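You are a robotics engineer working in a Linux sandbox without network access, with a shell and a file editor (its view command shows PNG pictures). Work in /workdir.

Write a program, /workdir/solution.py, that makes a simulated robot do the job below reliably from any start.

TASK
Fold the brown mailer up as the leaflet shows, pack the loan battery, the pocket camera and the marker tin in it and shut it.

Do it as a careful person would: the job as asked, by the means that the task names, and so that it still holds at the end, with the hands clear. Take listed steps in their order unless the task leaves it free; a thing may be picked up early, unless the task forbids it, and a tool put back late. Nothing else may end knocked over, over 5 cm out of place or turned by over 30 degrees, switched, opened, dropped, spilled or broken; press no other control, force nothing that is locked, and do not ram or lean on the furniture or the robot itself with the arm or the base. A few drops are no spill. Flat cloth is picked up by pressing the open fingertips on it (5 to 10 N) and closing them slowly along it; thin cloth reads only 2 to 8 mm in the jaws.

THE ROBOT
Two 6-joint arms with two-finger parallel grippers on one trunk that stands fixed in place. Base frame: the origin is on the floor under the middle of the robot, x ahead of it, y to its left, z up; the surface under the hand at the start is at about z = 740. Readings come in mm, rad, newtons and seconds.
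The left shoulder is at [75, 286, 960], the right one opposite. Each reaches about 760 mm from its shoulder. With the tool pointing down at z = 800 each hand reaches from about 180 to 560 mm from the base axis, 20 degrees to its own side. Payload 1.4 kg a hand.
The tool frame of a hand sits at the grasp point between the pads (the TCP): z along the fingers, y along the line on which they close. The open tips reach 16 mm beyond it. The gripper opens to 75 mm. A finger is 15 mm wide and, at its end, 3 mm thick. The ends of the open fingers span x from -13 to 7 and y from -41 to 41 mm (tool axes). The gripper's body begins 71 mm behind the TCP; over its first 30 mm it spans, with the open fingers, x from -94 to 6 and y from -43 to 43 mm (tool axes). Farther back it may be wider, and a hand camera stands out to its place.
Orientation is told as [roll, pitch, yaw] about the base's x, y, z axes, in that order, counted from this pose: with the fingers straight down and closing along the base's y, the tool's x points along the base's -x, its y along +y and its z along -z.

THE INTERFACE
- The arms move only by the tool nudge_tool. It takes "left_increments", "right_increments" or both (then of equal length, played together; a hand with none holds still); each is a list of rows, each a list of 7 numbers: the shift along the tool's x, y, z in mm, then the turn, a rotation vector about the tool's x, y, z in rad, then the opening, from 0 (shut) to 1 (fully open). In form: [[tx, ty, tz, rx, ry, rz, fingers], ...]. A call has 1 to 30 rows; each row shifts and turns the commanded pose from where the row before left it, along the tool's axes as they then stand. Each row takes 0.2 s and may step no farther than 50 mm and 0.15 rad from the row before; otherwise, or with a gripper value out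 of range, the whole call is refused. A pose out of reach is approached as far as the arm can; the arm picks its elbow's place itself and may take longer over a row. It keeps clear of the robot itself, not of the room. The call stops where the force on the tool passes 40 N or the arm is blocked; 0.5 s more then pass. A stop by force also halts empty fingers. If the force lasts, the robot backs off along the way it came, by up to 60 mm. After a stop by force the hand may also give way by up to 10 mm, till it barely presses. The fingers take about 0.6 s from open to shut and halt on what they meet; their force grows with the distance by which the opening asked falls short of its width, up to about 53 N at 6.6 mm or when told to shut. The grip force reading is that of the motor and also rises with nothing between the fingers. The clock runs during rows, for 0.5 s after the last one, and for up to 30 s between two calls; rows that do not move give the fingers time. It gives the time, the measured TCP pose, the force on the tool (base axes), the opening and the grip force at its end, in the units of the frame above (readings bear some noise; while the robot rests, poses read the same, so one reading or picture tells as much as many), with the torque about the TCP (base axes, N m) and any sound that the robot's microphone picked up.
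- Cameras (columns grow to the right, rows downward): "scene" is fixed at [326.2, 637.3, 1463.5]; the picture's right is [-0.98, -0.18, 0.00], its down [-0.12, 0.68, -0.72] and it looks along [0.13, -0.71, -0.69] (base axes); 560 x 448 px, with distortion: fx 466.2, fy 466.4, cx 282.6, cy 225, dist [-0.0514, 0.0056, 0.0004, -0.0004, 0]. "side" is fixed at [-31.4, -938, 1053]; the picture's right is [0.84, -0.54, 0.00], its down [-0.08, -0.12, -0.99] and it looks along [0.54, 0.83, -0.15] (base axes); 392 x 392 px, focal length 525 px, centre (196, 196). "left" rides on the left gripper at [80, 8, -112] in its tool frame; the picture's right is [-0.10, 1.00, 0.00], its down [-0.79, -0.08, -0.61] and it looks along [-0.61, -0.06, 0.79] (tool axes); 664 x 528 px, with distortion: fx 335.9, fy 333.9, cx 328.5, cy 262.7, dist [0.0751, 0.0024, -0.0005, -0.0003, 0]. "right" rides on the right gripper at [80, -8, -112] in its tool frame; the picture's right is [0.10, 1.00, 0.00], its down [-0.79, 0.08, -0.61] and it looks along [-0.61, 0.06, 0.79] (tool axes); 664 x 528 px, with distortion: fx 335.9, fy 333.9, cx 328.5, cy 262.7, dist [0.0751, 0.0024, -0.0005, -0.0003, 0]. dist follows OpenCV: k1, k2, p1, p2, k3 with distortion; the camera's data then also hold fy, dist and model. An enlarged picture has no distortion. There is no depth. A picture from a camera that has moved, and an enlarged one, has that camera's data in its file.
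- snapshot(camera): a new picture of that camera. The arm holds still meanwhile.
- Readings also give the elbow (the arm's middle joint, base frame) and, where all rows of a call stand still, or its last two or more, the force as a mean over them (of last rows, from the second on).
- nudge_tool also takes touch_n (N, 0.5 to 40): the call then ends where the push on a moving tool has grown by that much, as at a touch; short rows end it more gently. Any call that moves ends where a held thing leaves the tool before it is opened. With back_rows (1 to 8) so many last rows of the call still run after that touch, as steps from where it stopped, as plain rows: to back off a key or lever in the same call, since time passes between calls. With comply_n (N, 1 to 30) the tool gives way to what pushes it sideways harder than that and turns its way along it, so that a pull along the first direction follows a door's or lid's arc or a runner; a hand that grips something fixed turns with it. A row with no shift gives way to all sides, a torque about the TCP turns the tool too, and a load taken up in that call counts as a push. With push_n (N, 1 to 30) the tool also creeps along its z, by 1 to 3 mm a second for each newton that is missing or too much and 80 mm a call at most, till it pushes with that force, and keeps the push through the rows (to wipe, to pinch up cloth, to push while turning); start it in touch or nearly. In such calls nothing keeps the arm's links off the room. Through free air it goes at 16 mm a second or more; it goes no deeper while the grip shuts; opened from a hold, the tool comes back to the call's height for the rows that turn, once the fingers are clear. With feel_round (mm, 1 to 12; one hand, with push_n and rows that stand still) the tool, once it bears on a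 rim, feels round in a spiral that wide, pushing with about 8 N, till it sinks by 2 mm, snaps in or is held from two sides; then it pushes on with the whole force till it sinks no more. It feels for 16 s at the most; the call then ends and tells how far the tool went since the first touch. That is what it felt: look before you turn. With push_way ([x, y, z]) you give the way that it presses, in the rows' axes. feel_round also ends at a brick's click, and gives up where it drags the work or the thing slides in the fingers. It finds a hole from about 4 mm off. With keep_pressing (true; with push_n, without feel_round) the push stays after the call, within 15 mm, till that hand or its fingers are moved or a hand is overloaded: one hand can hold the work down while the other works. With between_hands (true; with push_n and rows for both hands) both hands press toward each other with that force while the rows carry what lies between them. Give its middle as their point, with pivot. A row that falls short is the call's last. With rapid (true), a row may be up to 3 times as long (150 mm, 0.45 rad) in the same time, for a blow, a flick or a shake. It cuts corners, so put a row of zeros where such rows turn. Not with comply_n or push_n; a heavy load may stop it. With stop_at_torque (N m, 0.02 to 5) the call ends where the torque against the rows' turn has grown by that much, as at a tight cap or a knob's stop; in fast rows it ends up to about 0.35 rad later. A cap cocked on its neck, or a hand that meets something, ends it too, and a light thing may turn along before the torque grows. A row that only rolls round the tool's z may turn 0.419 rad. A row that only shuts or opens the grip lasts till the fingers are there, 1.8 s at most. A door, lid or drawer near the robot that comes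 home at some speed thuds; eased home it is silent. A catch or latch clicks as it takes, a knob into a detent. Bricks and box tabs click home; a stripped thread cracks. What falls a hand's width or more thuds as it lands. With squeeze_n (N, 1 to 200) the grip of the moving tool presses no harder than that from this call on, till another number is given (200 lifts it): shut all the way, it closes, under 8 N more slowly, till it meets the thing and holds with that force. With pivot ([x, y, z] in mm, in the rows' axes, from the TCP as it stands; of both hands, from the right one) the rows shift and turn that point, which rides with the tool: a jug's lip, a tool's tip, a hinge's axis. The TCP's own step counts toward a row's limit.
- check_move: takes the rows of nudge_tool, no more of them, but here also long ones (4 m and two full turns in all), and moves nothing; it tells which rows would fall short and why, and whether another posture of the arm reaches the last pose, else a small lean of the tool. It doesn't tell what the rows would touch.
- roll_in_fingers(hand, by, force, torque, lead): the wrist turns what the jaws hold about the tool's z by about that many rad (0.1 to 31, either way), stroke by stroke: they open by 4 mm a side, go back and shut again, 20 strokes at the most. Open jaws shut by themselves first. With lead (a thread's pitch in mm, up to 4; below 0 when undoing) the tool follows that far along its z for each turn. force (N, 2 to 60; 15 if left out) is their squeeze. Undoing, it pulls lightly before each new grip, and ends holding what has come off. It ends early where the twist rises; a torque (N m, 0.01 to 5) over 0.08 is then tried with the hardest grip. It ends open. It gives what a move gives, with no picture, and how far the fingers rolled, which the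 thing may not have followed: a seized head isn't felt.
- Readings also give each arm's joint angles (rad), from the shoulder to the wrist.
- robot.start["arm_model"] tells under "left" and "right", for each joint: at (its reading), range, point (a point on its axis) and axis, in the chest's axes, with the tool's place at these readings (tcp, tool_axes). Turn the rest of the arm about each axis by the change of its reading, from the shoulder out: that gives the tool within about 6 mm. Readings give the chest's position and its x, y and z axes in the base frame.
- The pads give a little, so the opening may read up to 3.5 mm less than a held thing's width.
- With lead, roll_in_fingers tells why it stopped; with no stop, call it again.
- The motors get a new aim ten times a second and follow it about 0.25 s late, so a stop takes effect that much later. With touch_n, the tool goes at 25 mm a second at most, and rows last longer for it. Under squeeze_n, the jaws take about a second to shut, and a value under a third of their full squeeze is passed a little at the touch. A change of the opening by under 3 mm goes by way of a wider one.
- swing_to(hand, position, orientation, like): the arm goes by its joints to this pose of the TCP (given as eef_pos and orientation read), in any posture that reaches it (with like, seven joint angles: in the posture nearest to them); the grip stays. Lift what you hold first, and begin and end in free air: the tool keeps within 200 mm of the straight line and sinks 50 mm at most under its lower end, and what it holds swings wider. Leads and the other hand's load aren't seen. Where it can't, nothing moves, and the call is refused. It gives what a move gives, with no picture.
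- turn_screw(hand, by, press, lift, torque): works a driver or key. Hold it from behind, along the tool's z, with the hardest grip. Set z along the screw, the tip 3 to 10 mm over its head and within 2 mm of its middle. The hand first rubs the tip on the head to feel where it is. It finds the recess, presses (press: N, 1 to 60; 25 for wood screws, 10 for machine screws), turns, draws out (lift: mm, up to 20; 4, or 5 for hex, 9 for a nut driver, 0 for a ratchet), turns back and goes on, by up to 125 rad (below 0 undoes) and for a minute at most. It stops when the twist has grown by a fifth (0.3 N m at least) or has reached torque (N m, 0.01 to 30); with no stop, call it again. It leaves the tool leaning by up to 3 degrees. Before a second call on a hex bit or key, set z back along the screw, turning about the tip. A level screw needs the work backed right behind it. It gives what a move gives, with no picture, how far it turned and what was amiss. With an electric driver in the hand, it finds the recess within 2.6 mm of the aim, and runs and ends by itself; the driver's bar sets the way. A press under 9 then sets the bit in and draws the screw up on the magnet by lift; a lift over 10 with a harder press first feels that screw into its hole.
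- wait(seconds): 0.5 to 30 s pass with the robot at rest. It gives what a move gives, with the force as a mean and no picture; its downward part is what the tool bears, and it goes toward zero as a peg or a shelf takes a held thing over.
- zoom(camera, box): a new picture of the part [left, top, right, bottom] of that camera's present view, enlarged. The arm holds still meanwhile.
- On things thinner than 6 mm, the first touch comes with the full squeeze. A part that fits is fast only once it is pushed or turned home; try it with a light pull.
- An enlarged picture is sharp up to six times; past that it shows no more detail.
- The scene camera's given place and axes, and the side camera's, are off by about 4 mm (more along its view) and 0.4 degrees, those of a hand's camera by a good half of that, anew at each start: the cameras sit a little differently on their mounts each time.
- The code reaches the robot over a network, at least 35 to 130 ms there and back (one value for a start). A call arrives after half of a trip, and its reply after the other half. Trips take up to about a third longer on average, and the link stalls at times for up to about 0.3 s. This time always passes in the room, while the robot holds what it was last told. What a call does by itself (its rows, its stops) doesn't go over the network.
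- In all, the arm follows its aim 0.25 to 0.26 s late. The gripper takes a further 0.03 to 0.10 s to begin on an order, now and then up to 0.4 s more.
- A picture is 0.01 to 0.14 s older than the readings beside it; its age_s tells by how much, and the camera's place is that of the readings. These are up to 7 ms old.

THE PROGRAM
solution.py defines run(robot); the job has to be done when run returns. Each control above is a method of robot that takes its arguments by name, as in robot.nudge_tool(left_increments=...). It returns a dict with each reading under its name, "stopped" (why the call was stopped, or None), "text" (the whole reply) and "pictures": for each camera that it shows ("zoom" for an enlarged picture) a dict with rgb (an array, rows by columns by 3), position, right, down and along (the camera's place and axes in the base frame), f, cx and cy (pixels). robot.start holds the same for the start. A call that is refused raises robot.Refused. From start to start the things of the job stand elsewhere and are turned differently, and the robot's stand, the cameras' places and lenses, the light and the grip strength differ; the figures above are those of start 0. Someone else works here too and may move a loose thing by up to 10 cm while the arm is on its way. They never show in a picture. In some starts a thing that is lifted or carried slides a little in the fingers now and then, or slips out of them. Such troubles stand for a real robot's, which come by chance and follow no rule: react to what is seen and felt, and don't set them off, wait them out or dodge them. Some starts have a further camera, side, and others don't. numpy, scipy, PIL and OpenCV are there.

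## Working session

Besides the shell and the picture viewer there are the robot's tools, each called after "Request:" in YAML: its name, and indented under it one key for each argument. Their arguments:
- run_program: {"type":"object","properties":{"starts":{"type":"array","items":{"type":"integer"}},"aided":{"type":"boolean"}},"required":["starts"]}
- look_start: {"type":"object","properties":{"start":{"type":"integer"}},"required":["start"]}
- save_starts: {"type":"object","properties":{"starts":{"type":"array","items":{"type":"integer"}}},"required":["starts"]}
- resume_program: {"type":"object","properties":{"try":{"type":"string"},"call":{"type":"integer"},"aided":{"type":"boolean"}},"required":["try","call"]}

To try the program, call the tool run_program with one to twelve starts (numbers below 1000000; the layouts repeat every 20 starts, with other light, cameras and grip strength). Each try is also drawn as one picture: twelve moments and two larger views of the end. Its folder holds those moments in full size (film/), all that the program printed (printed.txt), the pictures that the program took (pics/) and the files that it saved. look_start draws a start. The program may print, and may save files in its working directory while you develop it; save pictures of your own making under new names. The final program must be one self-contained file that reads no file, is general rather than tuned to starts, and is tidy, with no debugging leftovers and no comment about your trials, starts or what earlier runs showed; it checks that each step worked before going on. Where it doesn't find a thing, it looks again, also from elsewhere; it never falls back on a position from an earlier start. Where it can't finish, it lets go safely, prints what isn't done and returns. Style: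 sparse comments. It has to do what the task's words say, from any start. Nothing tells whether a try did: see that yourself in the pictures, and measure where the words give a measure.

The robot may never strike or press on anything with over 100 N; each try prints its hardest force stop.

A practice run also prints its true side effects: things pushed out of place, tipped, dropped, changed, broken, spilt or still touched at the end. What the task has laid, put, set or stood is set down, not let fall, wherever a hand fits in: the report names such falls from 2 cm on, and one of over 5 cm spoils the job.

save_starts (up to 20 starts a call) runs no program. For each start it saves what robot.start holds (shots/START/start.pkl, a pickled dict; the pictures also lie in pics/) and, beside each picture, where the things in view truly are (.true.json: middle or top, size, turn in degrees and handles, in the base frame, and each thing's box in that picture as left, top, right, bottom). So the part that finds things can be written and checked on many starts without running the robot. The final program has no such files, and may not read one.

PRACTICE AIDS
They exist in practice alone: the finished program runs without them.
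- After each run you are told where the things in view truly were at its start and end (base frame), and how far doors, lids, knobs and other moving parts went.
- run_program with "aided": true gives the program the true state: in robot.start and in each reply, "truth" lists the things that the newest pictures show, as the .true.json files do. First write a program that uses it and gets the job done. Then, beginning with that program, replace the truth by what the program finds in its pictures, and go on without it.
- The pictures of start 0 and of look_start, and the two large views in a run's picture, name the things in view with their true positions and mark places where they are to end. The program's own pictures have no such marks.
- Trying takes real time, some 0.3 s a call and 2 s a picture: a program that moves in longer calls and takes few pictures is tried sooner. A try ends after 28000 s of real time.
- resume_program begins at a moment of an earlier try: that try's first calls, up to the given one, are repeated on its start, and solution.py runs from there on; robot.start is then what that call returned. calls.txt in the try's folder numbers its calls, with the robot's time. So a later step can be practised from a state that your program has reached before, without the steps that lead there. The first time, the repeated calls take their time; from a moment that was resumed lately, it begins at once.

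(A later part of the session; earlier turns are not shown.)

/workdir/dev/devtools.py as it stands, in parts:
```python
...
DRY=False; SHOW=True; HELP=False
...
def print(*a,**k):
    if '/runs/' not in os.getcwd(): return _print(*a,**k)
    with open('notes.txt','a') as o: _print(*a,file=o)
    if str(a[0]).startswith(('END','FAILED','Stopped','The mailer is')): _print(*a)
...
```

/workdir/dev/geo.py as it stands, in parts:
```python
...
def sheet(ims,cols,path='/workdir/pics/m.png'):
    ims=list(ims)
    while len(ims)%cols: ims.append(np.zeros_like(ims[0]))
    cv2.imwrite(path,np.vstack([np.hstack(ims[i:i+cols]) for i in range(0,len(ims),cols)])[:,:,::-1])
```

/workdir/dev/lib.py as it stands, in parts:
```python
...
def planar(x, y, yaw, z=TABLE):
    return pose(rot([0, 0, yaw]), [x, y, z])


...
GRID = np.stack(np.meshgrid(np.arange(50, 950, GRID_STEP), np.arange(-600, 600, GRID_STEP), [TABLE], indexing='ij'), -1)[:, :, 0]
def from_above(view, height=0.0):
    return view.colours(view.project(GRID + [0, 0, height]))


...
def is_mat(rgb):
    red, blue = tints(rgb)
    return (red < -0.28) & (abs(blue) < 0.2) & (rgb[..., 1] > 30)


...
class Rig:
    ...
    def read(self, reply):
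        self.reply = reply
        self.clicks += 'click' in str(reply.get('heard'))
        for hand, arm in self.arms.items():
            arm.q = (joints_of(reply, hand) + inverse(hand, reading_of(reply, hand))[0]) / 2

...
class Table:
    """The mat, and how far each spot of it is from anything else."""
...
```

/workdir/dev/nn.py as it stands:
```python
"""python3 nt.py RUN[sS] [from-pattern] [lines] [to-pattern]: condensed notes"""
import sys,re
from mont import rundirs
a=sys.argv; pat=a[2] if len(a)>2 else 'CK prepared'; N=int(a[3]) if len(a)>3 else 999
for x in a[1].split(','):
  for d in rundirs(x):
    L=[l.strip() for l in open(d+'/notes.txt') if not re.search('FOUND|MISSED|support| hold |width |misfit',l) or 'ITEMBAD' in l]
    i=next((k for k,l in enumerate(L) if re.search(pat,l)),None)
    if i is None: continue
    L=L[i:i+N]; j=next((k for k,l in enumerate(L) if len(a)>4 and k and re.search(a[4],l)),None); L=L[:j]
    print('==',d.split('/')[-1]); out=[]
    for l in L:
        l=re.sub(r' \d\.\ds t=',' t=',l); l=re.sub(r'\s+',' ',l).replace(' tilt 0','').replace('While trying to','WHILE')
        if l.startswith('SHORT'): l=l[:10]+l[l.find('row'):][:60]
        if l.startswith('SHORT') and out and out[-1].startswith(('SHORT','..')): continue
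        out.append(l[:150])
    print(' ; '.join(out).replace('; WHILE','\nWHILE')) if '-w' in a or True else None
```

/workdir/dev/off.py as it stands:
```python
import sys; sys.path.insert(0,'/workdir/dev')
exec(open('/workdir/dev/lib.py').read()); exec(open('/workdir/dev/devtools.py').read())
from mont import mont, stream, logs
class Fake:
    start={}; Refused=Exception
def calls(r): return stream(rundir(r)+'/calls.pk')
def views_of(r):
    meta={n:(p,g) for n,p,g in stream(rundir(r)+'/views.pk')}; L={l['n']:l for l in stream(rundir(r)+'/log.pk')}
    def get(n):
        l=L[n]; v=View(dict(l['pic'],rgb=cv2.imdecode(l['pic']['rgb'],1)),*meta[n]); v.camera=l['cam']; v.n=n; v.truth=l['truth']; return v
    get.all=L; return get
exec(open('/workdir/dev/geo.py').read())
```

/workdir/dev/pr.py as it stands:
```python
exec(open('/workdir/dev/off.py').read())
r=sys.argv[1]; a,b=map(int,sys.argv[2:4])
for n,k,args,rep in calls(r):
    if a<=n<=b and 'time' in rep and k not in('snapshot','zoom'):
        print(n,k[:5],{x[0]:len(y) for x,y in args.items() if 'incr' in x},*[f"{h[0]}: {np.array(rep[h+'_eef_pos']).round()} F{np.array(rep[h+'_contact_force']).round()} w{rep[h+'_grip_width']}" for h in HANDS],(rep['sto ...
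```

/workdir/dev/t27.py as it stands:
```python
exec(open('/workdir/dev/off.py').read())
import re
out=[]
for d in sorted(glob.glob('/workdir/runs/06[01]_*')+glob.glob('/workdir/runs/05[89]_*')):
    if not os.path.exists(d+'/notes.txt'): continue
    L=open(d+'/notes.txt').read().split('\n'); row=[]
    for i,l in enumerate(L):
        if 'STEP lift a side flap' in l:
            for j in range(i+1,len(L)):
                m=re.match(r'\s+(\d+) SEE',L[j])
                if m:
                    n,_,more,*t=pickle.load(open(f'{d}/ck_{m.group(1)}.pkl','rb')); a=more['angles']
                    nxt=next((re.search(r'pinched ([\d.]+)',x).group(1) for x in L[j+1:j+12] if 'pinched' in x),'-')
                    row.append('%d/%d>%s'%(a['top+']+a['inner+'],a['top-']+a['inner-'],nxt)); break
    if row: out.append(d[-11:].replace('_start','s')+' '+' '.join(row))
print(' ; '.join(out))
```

```bash
cd /workdir; for s in 22 26 37 38 51 59; do echo "$s: $(sed -n '/STAGE shut the lid/,$p' runs/067_start$s/notes.txt | grep -E 'STEP|gaps|released|pressed|While|tuck over' | sed -E 's/^ +[0-9]+ //; s/np.float64//g; s/ \|.*//' | tr '\n' ';' | cut -c1-420)"; done; cd dev; python3 nn.py 67s28 "STAGE raise the back" 60 | cut -c1-1800; python3 nn.py 67s36 "table" 40 | cut -c1-1500
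```

```text
22: STEP fold the tuck flap;tuck over:  lid=-4 tuck=85;STEP tuck the flap in;pressed:  lid=91 tuck=88;released:  ;gaps [(-1.5), (-2.5)];gaps [(-1.5), (-2.5)];
26: STEP fold the tuck flap;tuck over:  lid=-3 tuck=84;STEP tuck the flap in;pressed:  lid=91 tuck=88;released:  ;gaps [(-1.0), (-0.5)];gaps [(-1.5), (0.0)];
37: STEP fold the tuck flap;tuck over:  lid=-7 tuck=86;STEP tuck the flap in;pressed:  lid=91 tuck=88;released:  ;gaps [(0.5), (-3.5)];gaps [(-0.5), (-3.5)];
38: STEP fold the tuck flap;tuck over:  lid=-5 tuck=86;STEP tuck the flap in;pressed:  lid=96 tuck=83 w+=93;released:  t-=93;gaps [(1.5), (-2.5)];gaps [(1.5), (-3.0)];
51: STEP fold the tuck flap;tuck over:  lid=-7 tuck=87;STEP tuck the flap in;pressed:  lid=91 tuck=88;released:  ;gaps [(0.5), (-4.0)];gaps [(0.5), (-3.5)];
59: STEP fold the tuck flap;tuck over:  lid=-4 tuck=85;STEP tuck the flap in;pressed:  lid=91 tuck=88;released:  t-=89;gaps [(0.5), (-3.5)];gaps [(0.5), (-2.5)];
== 067_start28
106 STAGE raise the back wall ; 106 STEP start the front and back creases ; 106 STEP lift a side flap ; 117 SEE | moved -0,0,0 | err 0.1,0.1,-0.1 fe-:+3 t=186 ; 122 pinched 0.1: | -0,-0,0 
WHILE start the front and back creases: the fingers missed the card ; 129 SEE | moved -0,-0,0 | err -0.5,-0.9,-0.2 F:+3 t=206 ; 129 STEP start the front and back creases ; 129 STEP lift a side flap ; 140 SEE | moved 0,1,0 | err -0.8,-0.9,0.0 t=229 ; 145 pinched 0.0: | 1,1,-0 
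WHILE start the front and back creases: the fingers missed the card ; 152 SEE | moved 1,1,-0 | err -0.6,-0.8,-0.2 F:+3 t=249 ; 152 STEP start the front and back creases ; 152 STEP lift a side flap ; 163 SEE | moved 1,1,0 | err -0.7,-0.4,-0.2 t=272 ; 168 pinched 0.2: | 1,0,0 
WHILE start the front and back creases: the fingers missed the card ; 175 SEE | moved 1,0,0 | err -1.0,-0.8,-0.3 F:+3 t=291 ; 175 STEP start the front and back creases ; 175 STEP lift a side flap ; 186 SEE | moved 1,1,0 | err -0.3,-0.1,-0.0 t=314 ; 191 pinched 0.2: | 0,0,0 
WHILE start the front and back creases: the fingers missed the card ; 198 SEE | moved 0,0,0 | err -2.0,-1.1,-0.4 F:+3 t=334 ; Stopped: could not start the front and back creases. Not done: raise the back wall; make room at the sides; raise the front wall and fold the ears in; ; END t 342.0 calls 201 cpu 10
```

View /workdir/runs/067_start22/film.png

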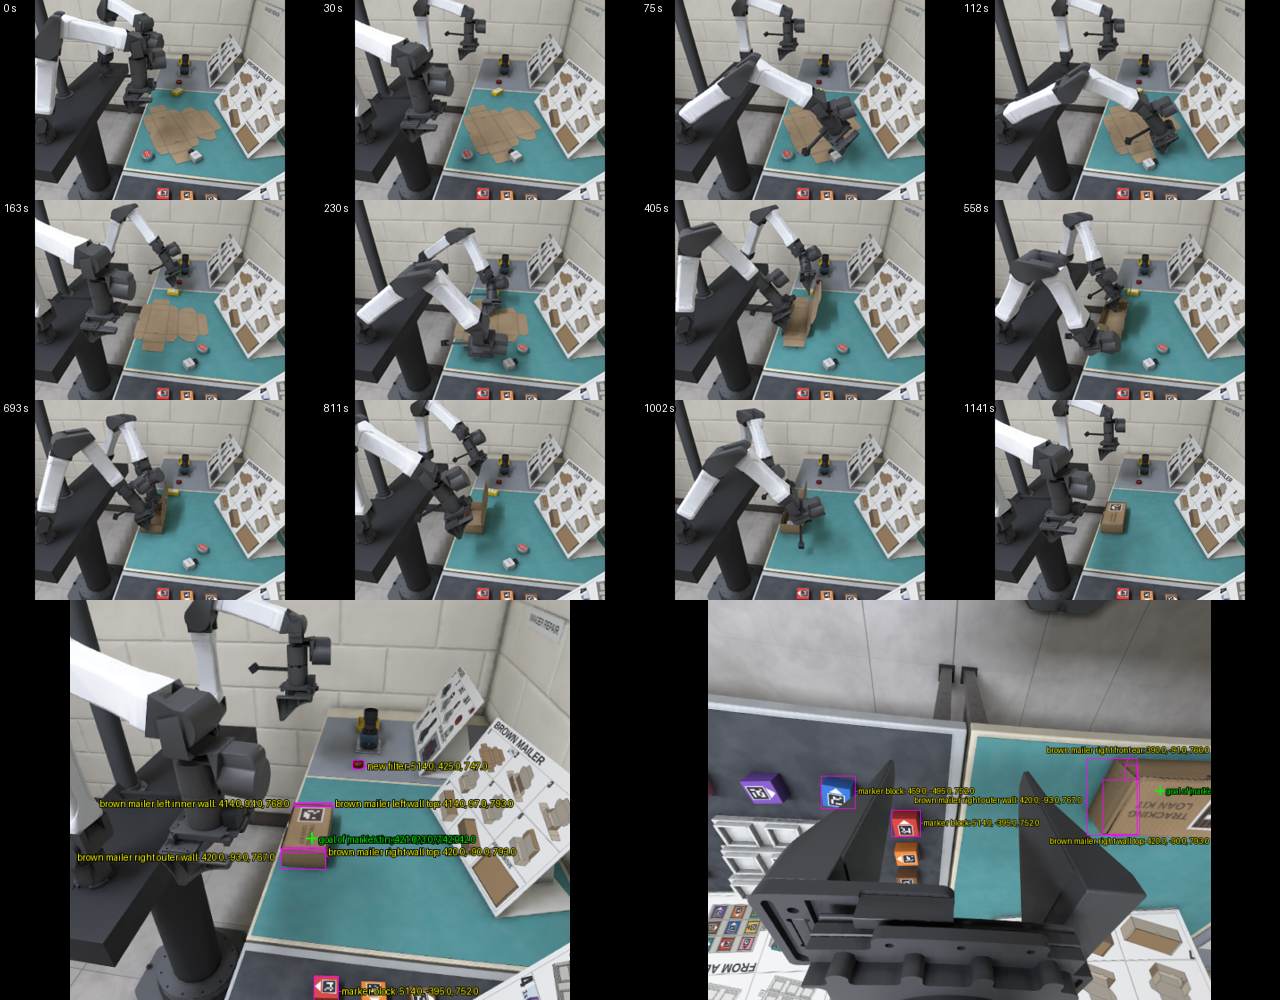

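```bash
cd /workdir/dev; python3 pr.py 67s28 106 114 | cut -c1-170; python3 ov.py 67s28 117; python3 nn.py 67s36 "" 40 | cut -c1-1500; tail -12 ../runs/067_start36/notes.txt | cut -c1-200
```

```text
107 nudge {'l': 17} l: [440.  24. 769.] F[ 0. -0. -0.] w0.0 r: [ 346. -107.  946.] F[ 1. -1.  0.] w74.5 
108 nudge {'l': 2} l: [441.  22. 756.] F[-0.  0.  1.] w0.0 r: [ 346. -107.  946.] F[ 0.  0. -0.] w74.5 
109 nudge {'l': 4} l: [440.  24. 751.] F[-1. -1. 16.] w0.0 r: [ 346. -107.  946.] F[1. 0. 1.] w74.5 
110 nudge {'r': 16} l: [439.  23. 751.] F[ 0. -0. 15.] w0.0 r: [ 433. -204.  768.] F[-0. -0.  0.] w0.0 
111 nudge {'r': 1} l: [439.  23. 751.] F[ 0. -0. 15.] w0.0 r: [ 432. -204.  756.] F[ 1. -0.  2.] w0.0 
112 nudge {'r': 2} l: [439.  23. 751.] F[-1. -1. 15.] w0.0 r: [ 432. -197.  756.] F[-2. -5.  3.] w0.0 
113 nudge {'r': 21} l: [439.  23. 751.] F[-0.  1. 15.] w0.0 r: [ 432. -149.  817.] F[2. 0. 0.] w0.0 
114 nudge {'r': 7} l: [439.  23. 751.] F[-0. -0. 14.] w0.0 r: [ 434. -212.  811.] F[-0.  0.  0.] w0.0 
[ 0.1  0.1  0.   0.   0.  -0.1] {'t+': 15, 'fe-': 3} {'x': np.float64(0.2), 'y': np.float64(0.3), 'yaw': np.float64(0.1), 'top+': np.float64(8.0), 'front ear-': np.float64(1.0)}
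scene 99 2
scene 100 1
right 60 48
right 55 51
== 067_start36
31 off [-3.9 -1.3 0. 0. 0. 0.3] ; 60 FOUND tin right [-321.4 -414.8] 0 0.75 ('bare tin', 46, 46, 24) ITEMBAD ; 61 settle right False 13.3 ; 62 settle right False 13.5 ; 63 settle right False 13.4 ; 66 FOUND tin right [-204.5 -381.5] 0 0.61 ('bare tin', 46, 46, 24) ITEMBAD ; 67 settle left False 25.2 ; 68 settle left False 25.3 ; 69 settle left False 24.8 ; 71 settle left False 9.6 ; 72 settle left False 9.5 ; 73 settle left False 9.4 ; 76 FOUND tin left [-149.7 -427.9] 0 0.76 ('wheel', 46, 24, 46) ITEMBAD ; 77 settle right False 6.8 ; 78 settle right False 7.8 ; 79 settle right False 7.8 ; 82 FOUND tin right [-285.9 -478.7] 0 0.69 ('bare tin', 46, 46, 24) ITEMBAD ; 83 settle left False 19.1 ; 84 settle left False 18.9 ; 85 settle left False 19.0 ; 87 settle left False 30.4 ; 88 settle left False 30.5 ; 89 settle left False 30.6 ; Stopped: the arm does not get there. Not done: lay the blank out; raise the back wall; make room at the sides; raise the front wall and fold the ears  ; END t 130.2 calls 94 cpu 6
   77 settle right False 6.8
   78 settle right False 7.8
   79 settle right False 7.8
   82 FOUND tin right [-285.9 -478.7] 0 0.69 ('bare tin', 46, 46, 24) ITEMBAD
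   83 settle left False 19.1
   84 settle left False 18.9
   85 settle left False 19.0
   87 settle left False 30.4
   88 settle left False 30.5
   89 settle left False 30.6
Stopped: the arm does not get there. Not done: lay the blank out; raise the back wall; make room at the sides; raise the front wall and fold the ears in; fold and lock the side walls; pack the battery
END t 130.2 calls 94 cpu 6
```

View /workdir/pics/m.png

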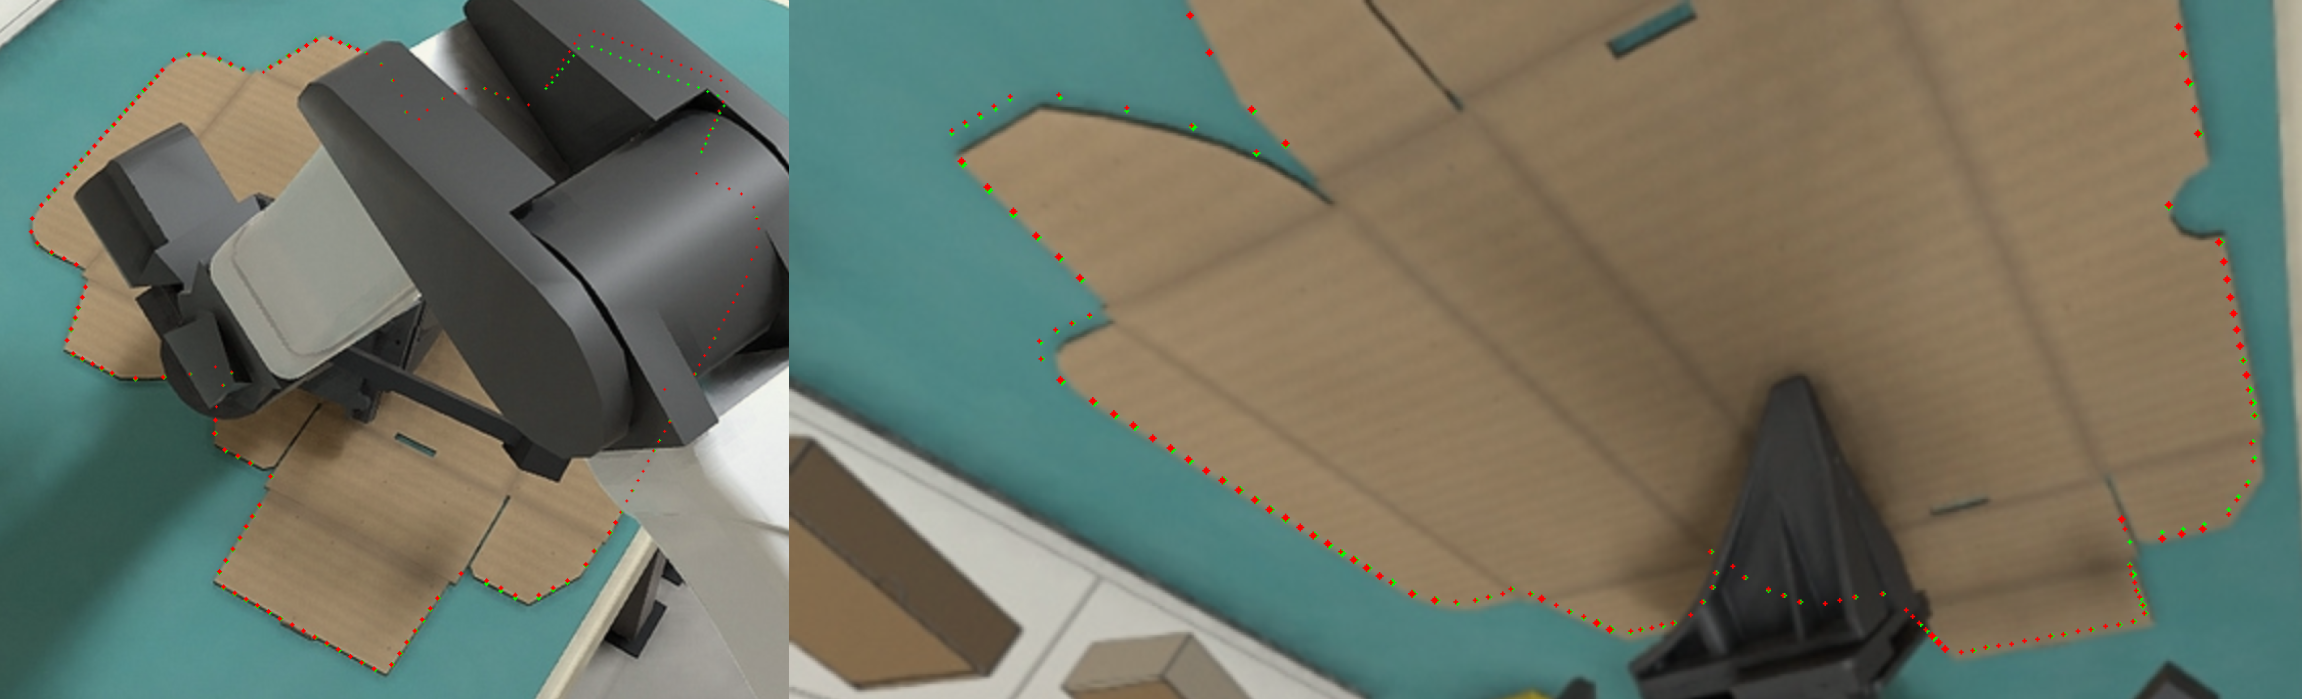

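```bash
cd /workdir/dev; sed -i "s#sorted(glob.glob('/workdir/runs/06\[01\]_\*')+glob.glob('/workdir/runs/05\[89\]_\*'))#sorted(glob.glob('/workdir/runs/'+sys.argv[1]+'_*'))#" t27.py; python3 t27.py 067; python3 pr.py 67s36 30 66 | cut -c1-130 | tail -32; python3 mont.py 67s36:32 67s36:35 67s36:37 67s36:41 67s36:43 67s36:46 3 1500
```

```text
067s22 22/0>0.8 23/0>1.2 ; 067s26 0/24>1.4 0/21>1.3 ; 067s28 15/0>0.1 15/0>0.0 15/0>0.2 15/0>0.2 ; 067s30 0/0>1.3 0/0>1.3 24/0>1.3 22/0>1.0 ; 067s32 22/0>0.8 15/0>1.2 ; 067s37 0/17>1.1 0/22>1.3 ; 067s38 0/28>1.2 0/18>1.2 ; 067s51 0/0>1.2 0/0>1.2 0/14>1.2 ; 067s53 0/0>1.2 0/0>1.2 0/22>1.2 ; 067s55 15/0>1.3 ; 067s59 0/22>1.3
30 nudge {'r': 12} l: [288. 329. 960.] F[ 0. -0. -1.] w75.3 r: [ 289. -329.  959.] F[1. 1. 2.] w75.2 
33 nudge {'l': 5} l: [343. 238. 952.] F[-1.  0. -1.] w75.3 r: [ 288. -329.  960.] F[ 1. -0. -0.] w75.2 
35 nudge {'l': 3} l: [293. 332. 961.] F[ 2. -0.  0.] w75.3 r: [ 288. -329.  960.] F[ 2. -0.  0.] w75.2 
36 nudge {'l': 8} l: [513. 240. 935.] F[ 2. -0.  1.] w75.3 r: [ 288. -329.  960.] F[0. 1. 1.] w75.2 
38 nudge {'l': 7} l: [293. 332. 963.] F[ 2. -1.  1.] w75.3 r: [ 288. -329.  959.] F[ 0. -1. -0.] w75.2 
39 nudge {'r': 5} l: [292. 333. 962.] F[ 1. -0.  1.] w75.3 r: [ 343. -234.  952.] F[-0. -0. -1.] w75.2 
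41 nudge {'r': 4} l: [292. 333. 962.] F[ 0.  0. -1.] w75.3 r: [ 290. -326.  960.] F[ 0. -0. -0.] w75.2 
42 nudge {'r': 9} l: [292. 333. 962.] F[0. 0. 1.] w75.3 r: [ 529. -241.  940.] F[-1. -1. -0.] w75.2 
44 nudge {'r': 8} l: [292. 333. 962.] F[ 1. -0.  0.] w75.3 r: [ 291. -327.  959.] F[ 2. -0.  0.] w75.2 
46 nudge {'r': 7} l: [292. 333. 962.] F[ 1. -0.  0.] w75.3 r: [ 399. -221.  939.] F[-3. -0. -0.] w75.2 
48 nudge {'r': 6} l: [292. 333. 962.] F[ 0. -0. -1.] w75.3 r: [ 526. -228.  928.] F[-3. -0. -1.] w75.2 
50 nudge {'l': 6} l: [396. 252. 939.] F[-4.  1. -1.] w75.3 r: [ 526. -228.  930.] F[-1.  0.  0.] w75.2 
52 nudge {'l': 5} l: [495. 256. 908.] F[0. 0. 0.] w75.3 r: [ 526. -228.  930.] F[-1.  0. -0.] w75.2 
54 nudge {'r': 9} l: [495. 256. 908.] F[0. 1. 0.] w75.3 r: [351. -44. 914.] F[ 1.  2. -0.] w75.2 
56 nudge {'r': 7} l: [495. 256. 908.] F[-0.  1.  0.] w75.3 r: [506. -33. 912.] F[-3. -2. -0.] w75.2 
59 nudge {'r': 9} l: [495. 256. 908.] F[-1.  0.  1.] w75.3 r: [ 396. -220.  938.] F[ 2.  0. -0.] w75.2 
61 nudge {'r': 13} l: [495. 256. 908.] F[ 0. -0. -0.] w75.3 r: [653. -36. 852.] F[-4. -2.  3.] w75.2 
62 wait {} l: [495. 256. 908.] F[0. 0. 0.] w75.3 r: [653. -37. 852.] F[-2. -2.  0.] w75.2 
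63 wait {} l: [495. 256. 908.] F[0. 1. 0.] w75.3 r: [653. -37. 852.] F[-0. -0.  1.] w75.2 
64 nudge {'r': 1} l: [495. 256. 908.] F[-0.  0.  1.] w75.3 r: [646. -30. 843.] F[-2.  1.  0.] w75.2 
65 wait {} l: [495. 256. 908.] F[ 0. -0.  0.] w75.3 r: [646. -31. 840.] F[-1. -1.  1.] w75.2 
3
```

```bash
cd /workdir/dev; cat > t29.py <<'E'
import sys; __name__='x'; exec(open('/workdir/dev/off.py').read()); DRY=True
r=sys.argv[1]; g=views_of(r); views=[g(int(k)) for k in sys.argv[2:]]
tr={}
for v in views: tr.update({t['name']:t for t in v.truth})
P=lambda k:planar(*tr[k]['centre'][:2],np.radians(tr[k]['yaw']))
t=Table(views,P('brown mailer')); print(t.edge,t.right,t.left,GRID[0,0],GRID[-1,-1])
mat=np.any([is_mat(from_above(v)) for v in views],0)
ims=[np.uint8(np.clip(from_above(v),0,255))[::-1,::-1] for v in views[:1]+views[3:4]]+[np.uint8(np.dstack([mat*255]*3))[::-1,::-1]]
sheet([np.ascontiguousarray(i) for i in ims],3)
E
grep -n "snapshot\|zoom" ../runs/067_start36/calls.txt | sed -n '14,24p' | cut -c1-90; python3 t29.py 67s36 32 34 37 40 43
```

```text
31:31 46.8 s zoom
32:32 46.9 s snapshot
34:34 48.5 s snapshot
37:37 52.1 s snapshot
40:40 55.7 s snapshot
43:43 59.5 s snapshot
45:45 62.8 s zoom
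47:47 65.0 s snapshot
49:49 66.9 s snapshot
51:51 69.0 s snapshot
53:53 70.9 s snapshot
188.0 -295.0 327.5 [  50. -600.  740.] [947.5 597.5 740. ]
```

View /workdir/pics/m.png

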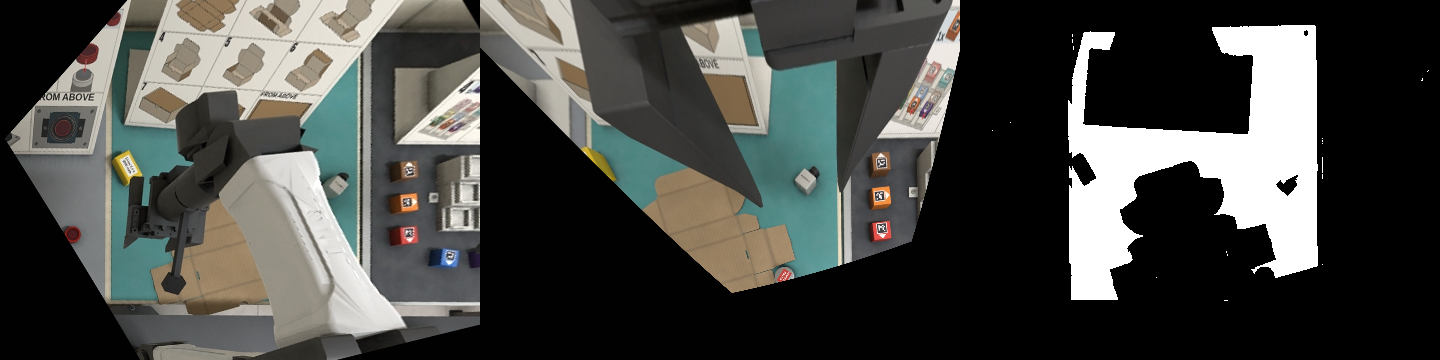

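```bash
cd /workdir/dev; python3 nn.py 67s30 "table" 14 | cut -c1-1000; python3 nn.py 67s30 "STAGE pack" 50 | cut -c1-1700; python3 nn.py 67s55 "table" 75 | cut -c1-3600
```

```text
== 067_start30
48 table 290.5 -242.5 377.5 -1 [405. 16.9] ; 53 hover camera 0.86 [2.4 1.7 0.2] ; 58 put camera [-0.8 -0.7 -2.2] ; 71 drag (array([-178. , 0. , 1.6]), array([178. , 0. , 1.6])) 1.0 1.0 [[-9.7 0.2 -0.2] ; [ 8. -5.2 0.2]] ; 78 SEE | moved 1,13,-3 | err -0.6,-0.9,0.4 t=121 ; 82 drag (array([-178. , 0. , 1.6]), array([178. , 0. , 1.6])) 1.0 1.0 [[-9.2 1.2 -0.2] ; [-2.4 1.6 0.6]] ; 89 SEE | moved 1,3,-1 | err -0.7,-1.5,0.2 t=141 ; 102 scene [ 0. 0. -0.1 0.1 -0.3 0. ] ; 102 off [-1.1 -0.9 0. 0. 0. 0.3] ; 107 SEE | moved 0,0,0 | err 0.3,-0.6,0.1 t=171 ; 107 STAGE raise the back wall ; 107 STEP start the front and back creases
== 067_start30
389 STAGE pack the battery, the camera and the tin ; 393 SEE | moved -1,0,-1 | err 0.0,-1.2,1.0 t=800 ; 396 draw nearer battery -1 [ 0. -1. -0.] ; 403 draw nearer battery -1 [-0.1 -1. -0. ] ; 408 draw nearer battery -1 [ 0.2 1. -0. ] 
WHILE pack the battery: it cannot be grasped ; 423 SEE | moved 0,1,-1 | err 0.7,-1.0,0.9 t=862 ; 426 draw nearer battery -1 [-0.1 -1. -0. ] 
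WHILE pack the battery: there is no way to move it aside ; 443 SEE | moved -1,1,-1 | err 0.4,-1.0,1.0 t=902 
WHILE pack the battery: there is no way to move it aside ; 455 SEE | moved -0,1,-1 | err 0.6,0.4,0.3 t=924 
WHILE pack the battery: there is no way to move it aside ; 467 SEE | moved -1,-0,-0 | err 0.2,-1.1,1.1 t=947 
WHILE pack the battery: there is no way to move it aside ; 479 SEE | moved -0,1,-1 | err 0.7,-1.2,0.9 t=969 ; Stopped: could not pack the battery. Not done: pack the battery, the camera and the tin; fold the wings; shut the lid. ; END t 976.8 calls 482 cpu 23
== 067_start55
44 table 188.0 -197.5 422.5 -1 [338. 25.] ; 49 drag (array([115. , 75. , 1.6]), array([-60. , -77. , 1.6])) 0.30000000000000004 1.0 [[ 7.3 -12.3 -0.9] ; [-11.6 -5.3 -0.3]] ; 56 SEE | moved -18,4,3 | err 0.1,0.8,0.9 t=84 ; 61 drag (array([105. , 165. , 1.6]), array([ 60. , -77. , 1.6])) 0.45 1.0 [[-3.4 4.1 -2.9] ; [-2.5 -2.6 -0.2]] ; 68 SEE | moved -4,-7,16 | err -0.1,-0.4,0.4 t=107 ; 73 drag (array([ 50. , 222. , 1.6]), array([115. , -72. , 1.6])) 0.4 1.0 [[ 1. -0.2 -3.3] ; [-14.8 -9.1 1.3]] ; 80 SEE | moved -15,-36,11 | err 0.7,0.3,1.1 t=129 ; 85 drag (array([-50. , 222. , 1.6]), array([178. , 0. , 1.6])) 0.65 1.0 [[ 10.1 -4.9 -3.2] ; [-14.4 -7.6 1.6]] ; 92 SEE | moved 4,-21,8 | err -0.3,0.6,0.5 t=152 ; 97 hover tin 1.0 [1.2 1. 0. ] ; 102 put tin [ 0.8 -0.7 -0.7] ; 106 FOUND tin right [ 4.5 -4.6] 0 1.0 ITEMBAD ; 112 drag (array([-115. , 75. , 1.6]), array([178. , 0. , 1.6])) 1.0 1.0 [[16.3 -3.7 -1.1] ; [-7.6 3.2 1. ]] ; 119 SEE | moved -6,-3,-1 | err -1.5,-0.1,0.6 t=198 ; 128 scene [-0. 0. -0. 0. 0.5 -0. ] ; 128 off [-7.9 -2.9 0. 0. 0. -0.1] ; 133 SEE | moved 0,0,0 | err -1.1,-0.6,-0.3 t=220 ; 133 STAGE raise the back wall ; 133 STEP start the front and back creases ; 133 STEP lift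 a side flap ; 144 SEE | moved 1,1,0 | err 0.2,-0.1,-0.1 t=243 ; 149 pinched 1.3: o+=3 t+=31 i+=11 | 1,0,0 ; 153 lifted: o+=5 i+=8 | 4,-18,-2 tilt 28 ; 157 propped: fe+=2 o+=1 t+=22 i+=4 w-=2 | 2,-6,2 tilt 12 ; SHORT 160 row 2 (row 2: the arm would meet the robot's body; short by  ; 163 front over: F=74 B=7 lid=4 w-=7 | 2,-39,0 tilt 75 ; 166 settle right True 52.1 ; 167 settle right True 52.6 ; 174 back over: F=33 B=78 lid=7 w-=17 | 4,-2,-1 ; 180 SEE B=37 lid=1 | moved 4,-2,-1 | err -2.1,-0.4,-0.7 w-:+4 t=315 ; 180 STEP raise the back wall ; 186 back over: lid=17 be+=-8 be-=-8 | 1,0,1 ; 192 SEE B=89 lid=5 be+=-3 | moved 1,-1,1 | err -0.1,-0.2,-0.6 be+:+3 t+:-9 t=363 TRACKBAD ; 192 STAGE make room at the sides ; 199 hover battery 1.0 [0.2 1.1 0.3] ; 204 put battery [-2.4 -0.4 -2.4] ; 214 hover camera 0.71 [ 0.7 1.2 -2.5] ; 217 detour 142 2 ; 220 put camera [ 1.1 -0.4 -1.8] ; 232 detour 100 2 ; 239 FOUND camera scene [ 1. -0.3] -17 0.9 ITEMBAD ; 241 FOUND camera right [ 35. -375.9] -143 0.61 ITEMBAD ; 241 detour 100 2 ; 244 FOUND camera right [ 51.8 -461.3] -150 0.59 ITEMBAD ; 253 FOUND camera left [ 264.2 -358.4] -33 0.62 ITEMBAD ; 258 detour 100 2 ; 261 FOUND camera left [ 332.4 -336.3] -147 0.62 ITEMBAD ; Stopped: the camera was not found. Not done: make room at the sides; raise the front wall and fold the ears in; fold and lock the side walls; pack the ; END t 500.5 calls 269 cpu 20
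```

```bash
cd /workdir/dev; python3 nn.py 67s32 "STAGE shut" 70 | sed -E 's/np.float64//g' | cut -c1-3300; python3 nn.py 67s53 "STAGE shut" 45 | sed -E 's/np.float64//g' | cut -c1-2300; grep "SHORT 160" ../runs/067_start55/notes.txt
```

```text
== 067_start32
557 STAGE shut the lid ; 557 STEP fold the tuck flap ; 561 pinched 1.3: lid=6 | -1,1,0 ; 564 tuck over: lid=-5 tuck=85 | -1,2,1 ; 570 SEE B=84 lid=-0 | moved -2,2,1 | err -0.1,-1.9,-0.9 t=1088 ; 576 SEE tuck=47 | moved 0,2,1 | err 0.1,-1.3,-0.8 t=1095 ; 576 STEP tuck the flap in ; 579 corner [ 92. -44.3 49.5] ; 580 settle right False 6.1 ; 585 steered 36 [-23.2 -0. -15.5] [0. 0. 0.]: B=92 lid=6 tuck=74 i-=88 | -0,0,-0 ; 587 steered 42 [-17.3 -0. -15.5] [-16.3 0. -10.9]: lid=15 | -0,-1,-0 ; 589 steered 48 [-15. -0. -17.] [-22. 0. -21.7]: lid=21 | -1,-1,-1 ; 591 steered 54 [-12.2 -0. -18.6] [-22. 0. -22.]: lid=28 | -2,-1,-1 ; 593 steered 54 [-12.1 -0. -18.4] [-22. 0. -22.]: | -2,-1,-1 ; 595 steered 54 [-12.1 -0. -18.6] [-22. 0. -22.]: | -2,-1,-1 ; 597 steered 54 [-12.1 -0. -18.6] [-22. 0. -22.]: | -2,-1,-1 ; 599 steered 54 [-12.1 -0. -18.5] [-22. 0. -22.]: | -2,-1,-1 ; 601 steered 54 [-11.8 -0. -18.5] [-22. 0. -22.]: | -2,-1,-1 ; 603 steered 54 [-11.7 -0. -18. ] [-22. 0. -22.]: | -2,-1,-1 ; 605 steered 54 [-11.7 -0. -18. ] [-22. 0. -22.]: | -2,-1,-1 ; 607 steered 54 [-11.6 -0. -18. ] [-22. 0. -22.]: | -2,-1,-1 ; 609 steered 54 [-11.6 -0. -18. ] [-22. 0. -22.]: | -2,-1,-1 ; 611 steered 54 [-11.6 -0. -18. ] [-22. 0. -22.]: | -2,-1,-1 ; 613 steered 54 [-11.6 -0. -18. ] [-22. 0. -22.]: | -2,-1,-1 ; 615 steered 54 [-11.6 -0. -18. ] [-22. 0. -22.]: | -2,-1,-1 ; 617 steered 54 [-11.6 -0. -17.8] [-22. 0. -22.]: | -2,-1,-1 ; 619 steered 54 [-11.6 -0. -17.8] [-22. 0. -22.]: | -2,-1,-1 ; 621 steered 54 [-11.6 -0. -17.8] [-22.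 0. -22.]: | -3,-1,-1 ; 623 steered 54 [-11.6 -0. -17.8] [-22. 0. -22.]: | -3,-1,-1 ; 625 steered 54 [-11.5 -0. -17.8] [-22. 0. -22.]: | -3,-1,-1 ; 627 steered 54 [-11.5 -0. -17.8] [-22. 0. -22.]: | -3,-1,-1 ; 629 steered 54 [-11.5 -0. -17.8] [-22. 0. -22.]: | -3,-1,-1 ; 631 steered 54 [-11.5 -0. -17.8] [-22. 0. -22.]: | -3,-1,-1 
WHILE tuck the flap in: the lid does not follow the fingers ; 638 SEE lid=22 tuck=46 t-=92 | moved -1,-4,-3 | err -0.3,-0.7,-0.5 tuck:-5 t=1146 ; 638 STEP fold the tuck flap ; 641 corner [ 91.5 -43.8 49.6] ; 645 pinched 1.5: tuck=40 | 0,1,1 ; 648 tuck over: lid=2 tuck=88 | -1,1,1 ; 654 SEE B=84 lid=11 tuck=46 | moved -1,1,1 | err 0.2,-0.6,-0.0 tuck:+11 t=1181 TRACKBAD ; 654 STEP tuck the flap in ; 659 steered 36 [3.1 0. 3.4] [0. 0. 0.]: lid=64 tuck=51 | -0,1,0 ; 661 steered 42 [-0.2 0. 0.3] [2.1 0. 2.4]: lid=68 | -0,1,0 ; 663 steered 48 [-1.2 0. -0.9] [2. 0. 2.6]: lid=73 | -0,1,0 ; 665 steered 54 [-3.2 0. -9.2] [1.1 0. 1.9]: | -0,1,0 ; 667 steered 54 [-3.6 0. -8.4] [-1.1 0. -4.6]: | -1,2,1 ; 669 steered 54 [-8.2 0. -8.9] [ -3.6 0. -10.4]: | -6,9,5 ; 671 steered 54 [-8.2 0. -8.4] [ -9.4 0. -16.6]: tuck=53 | -7,10,5 ; 673 steered 54 [-7.7 -0. -7.9] [-15.1 0. -22. ]: tuck=55 | -8,11,6 ; 675 steered 54 [-7.2 -0. -9.1] [-20.5 0. -22. ]: | -8,11,6 ; 677 steered 54 [-7.2 -0. -9.1] [-22. 0. -22.]: | -8,11,6 ; 679 steered 54 [-7.2 -0. -9.1] [-22. 0. -22.]: | -8,11,6 ; 681 steered 54 [-7. -0. -9.1] [-22. 0. -22.]: w+=95 | -8,11,6 ; 683 steered 54 [-7. -0. -9.1] [-22. 0. -22.]: | -8,11,6 ; 685 steered 54 [-7. -0. -9.1] [-22. 0. -22.]: | -8,11,6 ; 687 steered 54 [-7. -0. -9.1] [-22. 0. -22.]: | -8,11,6 ; 689 steered 54 [-7. -0. -9.1] [-22. 0. -22.]: | -8,11,6 ; 691 steered 54 [-6.8 -0. -8.9] [-22. 0. -22.]: | -8,11,6 ; 693 steered 54 [-6.8 -0. -8.9] [-22.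 0. -22.]: w+=96 | -8,11,6 ; 695 steered 54 [-6.6 -0. -8.9] [-22. 0. -22.]: | -8,11,6 ; 697 steered 54 [-4.7 -0. -7.9] [-22. 0. -22.]: | -8,11,6 ; 699 steered 54 [-4.5 -0. -7.8] [-22. 0. -22.]: | -8,11,6 ; 701 steered 54 [-4. -0. -7.8] [-22. 0. -22.]: | -8,11,6 ; 703 steered 54 [-3.5 -0. -7.3] [-22. 0. -22.]: | -8,11,6 ; 705 steered 54 [-3.4 -0. -7.3] [-22. 0. -22.]: w+=98 | -8,11,6 
WHILE tuck the flap in: the lid does not follow the fingers ; 712 SEE lid=44 tuck=50 w+=93 | moved -8,11,6 | err -0.4,-0.8,-0.7 t=1222 ; 712 STEP fold the tuck flap ; 715 corner [102.1 -49. 27. ] ; SHORT 716 row 20 (row 20: the arm would meet the robot's body; short b
== 067_start53
531 STAGE shut the lid ; 531 STEP fold the tuck flap ; 535 pinched 1.4: | 1,1,-0 ; 538 tuck over: lid=-2 tuck=83 | 2,1,-0 ; 544 SEE B=84 lid=3 | moved 2,1,-0 | err -1.5,-0.2,0.0 w+:+4 t=1040 ; 550 SEE tuck=44 | moved 1,0,-0 | err -1.3,-0.6,0.0 tuck:+23 t=1046 TRACKBAD ; 550 STEP tuck the flap in ; 553 corner [ 92.5 -43.3 50.5] ; 558 steered 36 [-23.8 0. -14.5] [0. 0. 0.]: B=92 lid=10 tuck=43 i+=88 | 2,-1,2 ; 560 steered 42 [-16.7 0. -14.5] [-16.7 0. -10.2]: lid=19 | 2,-1,2 ; 562 steered 48 [-16. 0. -15.1] [-22. 0. -20.3]: lid=27 tuck=45 | 2,-1,2 ; 564 steered 54 [-13.5 0. -16.2] [-22. 0. -22.]: B=90 lid=34 | 2,-1,2 ; 566 steered 54 [-13.5 0. -15.8] [-22. 0. -22.]: | 2,-1,2 ; 568 steered 54 [-13.5 0. -15.7] [-22. 0. -22.]: | 2,-1,2 ; 570 steered 54 [-13.5 0. -15.7] [-22. 0. -22.]: | 2,-1,2 ; 572 steered 54 [-13.5 0. -15.7] [-22. 0. -22.]: | 2,-1,2 ; 574 steered 54 [-13.4 0. -15.7] [-22. 0. -22.]: | 2,-1,2 ; 576 steered 54 [-13.4 0. -15.7] [-22. 0. -22.]: | 2,-1,2 ; 578 steered 54 [-13.4 0. -15.7] [-22. 0. -22.]: | 2,-1,2 ; 580 steered 54 [-13.4 0. -15.7] [-22. 0. -22.]: | 2,-1,2 ; 582 steered 54 [-13.4 0. -15.7] [-22.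 0. -22.]: | 2,-1,2 ; 584 steered 54 [-13.5 0. -15.8] [-22. 0. -22.]: | 2,-1,2 ; 586 steered 54 [-13.5 0. -15.8] [-22. 0. -22.]: | 2,-1,2 ; 588 steered 54 [-13.5 0. -15.8] [-22. 0. -22.]: | 2,-1,2 ; 590 steered 54 [-13.5 0. -15.8] [-22. 0. -22.]: | 2,-1,2 ; 592 steered 54 [-13.5 0. -15.8] [-22. 0. -22.]: | 2,-1,2 ; 594 steered 54 [-13.5 0. -15.8] [-22. 0. -22.]: | 3,-1,2 ; 596 steered 54 [-13.5 0. -15.3] [-22. 0. -22.]: | 3,-1,2 ; 598 steered 54 [-13.5 0. -15.3] [-22. 0. -22.]: | 3,-1,2 ; 600 steered 54 [-13.5 0. -15.3] [-22. 0. -22.]: | 3,-1,2 ; 602 steered 54 [-13.5 0. -15.3] [-22. 0. -22.]: | 3,-1,2 ; 604 steered 54 [-13.4 0. -15.3] [-22. 0. -22.]: | 3,-1,2 
WHILE tuck the flap in: the lid does not follow the fingers ; 611 SEE lid=22 tuck=30 t-=91 | moved -27,-51,-10 | err -1.2,-0.5,0.6 tuck:+19 t=1096 TRACKBAD ; 616 SEE | moved 1,0,-1 | err -1.1,-0.9,0.5 tuck:+8 t=1103 TRACKBAD ; 616 STEP tuck the flap in ; 616 realign -34 -33 -10 ; SHORT 620 row 15 (row 15: the arm would meet the robot's body; short b ; 620 settle right True 22.7 ; 621 settle right True 22.6 ; SHORT 622 row 1 (row 1: the arm would meet the robot's body; short by  ; 623 settle right True 22.8 ; SHORT 624 row 1 (row 1: the arm would meet the robot's body; short by  ; 625 settle right True 22.7 ; SHORT 626 row 1 (row 1: the arm would meet the robot's body; short by 
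   SHORT 160 right hand out of reach, approached as far as the arm can: row 2 (row 2: the arm would meet the robot's body; short by 16.0 mm and 0.052 rad)
```

```bash
cd /workdir/dev; python3 mont.py 67s32:575 67s32:585 67s32:591 67s32:659 67s53:549 67s53:558 67s53:564 67s22:$(grep -m1 "steered 36" ../runs/067_start22/notes.txt | awk '{print $1}') 4 1600; for s in 22 26 37 38 51 59; do echo "$s: $(sed -n '/STEP tuck the flap in/,$p' ../runs/067_start$s/notes.txt | grep -E 'steered|entered' | sed -E 's/^ +[0-9]+ //; s/ \|.*//; s/steered //; s/ +/ /g; s/\] \[[^]]*\]/]/; s/ -?0\. / /' | tr '\n' ';' | cut -c1-400)"; grep -B1 'STEP tuck the flap in' ../runs/067_start$s/notes.txt | head -1 | cut -c1-110; done
```

```text
8
22: 36 [-3.9 -6.9]: B=91 lid=32 tuck=110;42 [-1.5 -1.6]: lid=42 tuck=113;48 [-0.2 -0.7]: lid=49;54 [-1.2 -0.2]: lid=55;60 [-0.8 -1.1]: lid=61;66 [-0.4 0.4]: lid=68 tuck=112;72 [-0.9 -1.3]: lid=73;entered, opened: lid=77 tuck=99;
  553 SEE tuck=47 | moved -0,1,-0 | err -0.7,-1.2,0.1 tuck:+8 0.1s t=1045 TRACKBAD
26: 36 [-1.7 -3.4]: B=92 lid=34 tuck=113 t+=89;42 [-1.7 -0.8]: lid=42 tuck=115 i+=90;48 [-0.8 0.7]: lid=49;54 [-1.4 0.5]: lid=55;60 [-0.2 -1.6]: lid=59;66 [-1. -1.]: lid=66 tuck=113;72 [-0.1 -0.6]: lid=72;entered, opened: F=88 lid=78 tuck=98;
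  559 SEE tuck=45 t+=88 | moved -1,0,-0 | err -0.1,-0.7,-0.1 w+:+4 w-:+3 0.1s t=1089 
37: 36 [-1.6 -7.1]: B=92 lid=32 tuck=107;42 [ 0.6 -1.2]: lid=42 tuck=113;48 [0.5 0.7]: lid=49;54 [-0.3 2.2]: lid=57;60 [-0.8 1. ]: lid=62;66 [-0.1 0.3]: lid=67;72 [-0.9 0.4]: lid=74;entered, opened: F=87 lid=76 tuck=99;
  500 SEE tuck=48 t+=88 | moved 1,-0,-1 | err 0.2,-0.5,0.6  0.1s t=944 
38: 36 [-2.6 -7.1]: B=88 lid=37 tuck=104;42 [ 0.6 0.5]: lid=49;48 [ 1.9 2.7]: lid=57;54 [ 0.7 2.9]: lid=63;54 [ 1.1 2.8]: ;54 [1.3 2. ]: ;60 [ 0.6 -0.4]: lid=67 tuck=102;66 [ 0.6 1. ]: lid=73;72 [ 0.2 -0.4]: lid=79 w+=96;entered, opened: lid=81 tuck=93 w+=97;
  548 SEE tuck=46 | moved -0,0,-0 | err -0.6,-0.5,0.4 tuck:-3 0.1s t=1034 
51: 36 [-3.9 -3.6]: B=92 lid=32 tuck=118;42 [-3.9 -1. ]: lid=39 tuck=121;48 [-3.4 -1. ]: lid=45;54 [-3.1 -1.3]: lid=52;54 [-2. -0.5]: ;60 [-1.7 -2. ]: lid=57 tuck=118;66 [-0.7 -1.5]: lid=64;72 [-0.4 -1.2]: lid=70;entered, opened: F=84 lid=74 tuck=98;
  550 SEE tuck=48 t+=91 | moved 0,1,-1 | err -0.4,-1.0,0.9  0.1s t=1035 
59: 36 [-1.5 -5.3]: B=92 lid=34 tuck=108;42 [-1.5 -0.3]: lid=42 tuck=113;48 [-1.4 1.3]: lid=50;54 [-1.4 1.6]: lid=56;60 [-1.8 -1. ]: lid=60;66 [-0.1 -0.7]: lid=66 tuck=111;72 [ 0.3 -0.1]: lid=73;entered, opened: F=86 lid=77 tuck=98;
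  494 SEE tuck=45 | moved -1,-0,-1 | err 0.2,-0.1,0.6  0.1s t=935 
```

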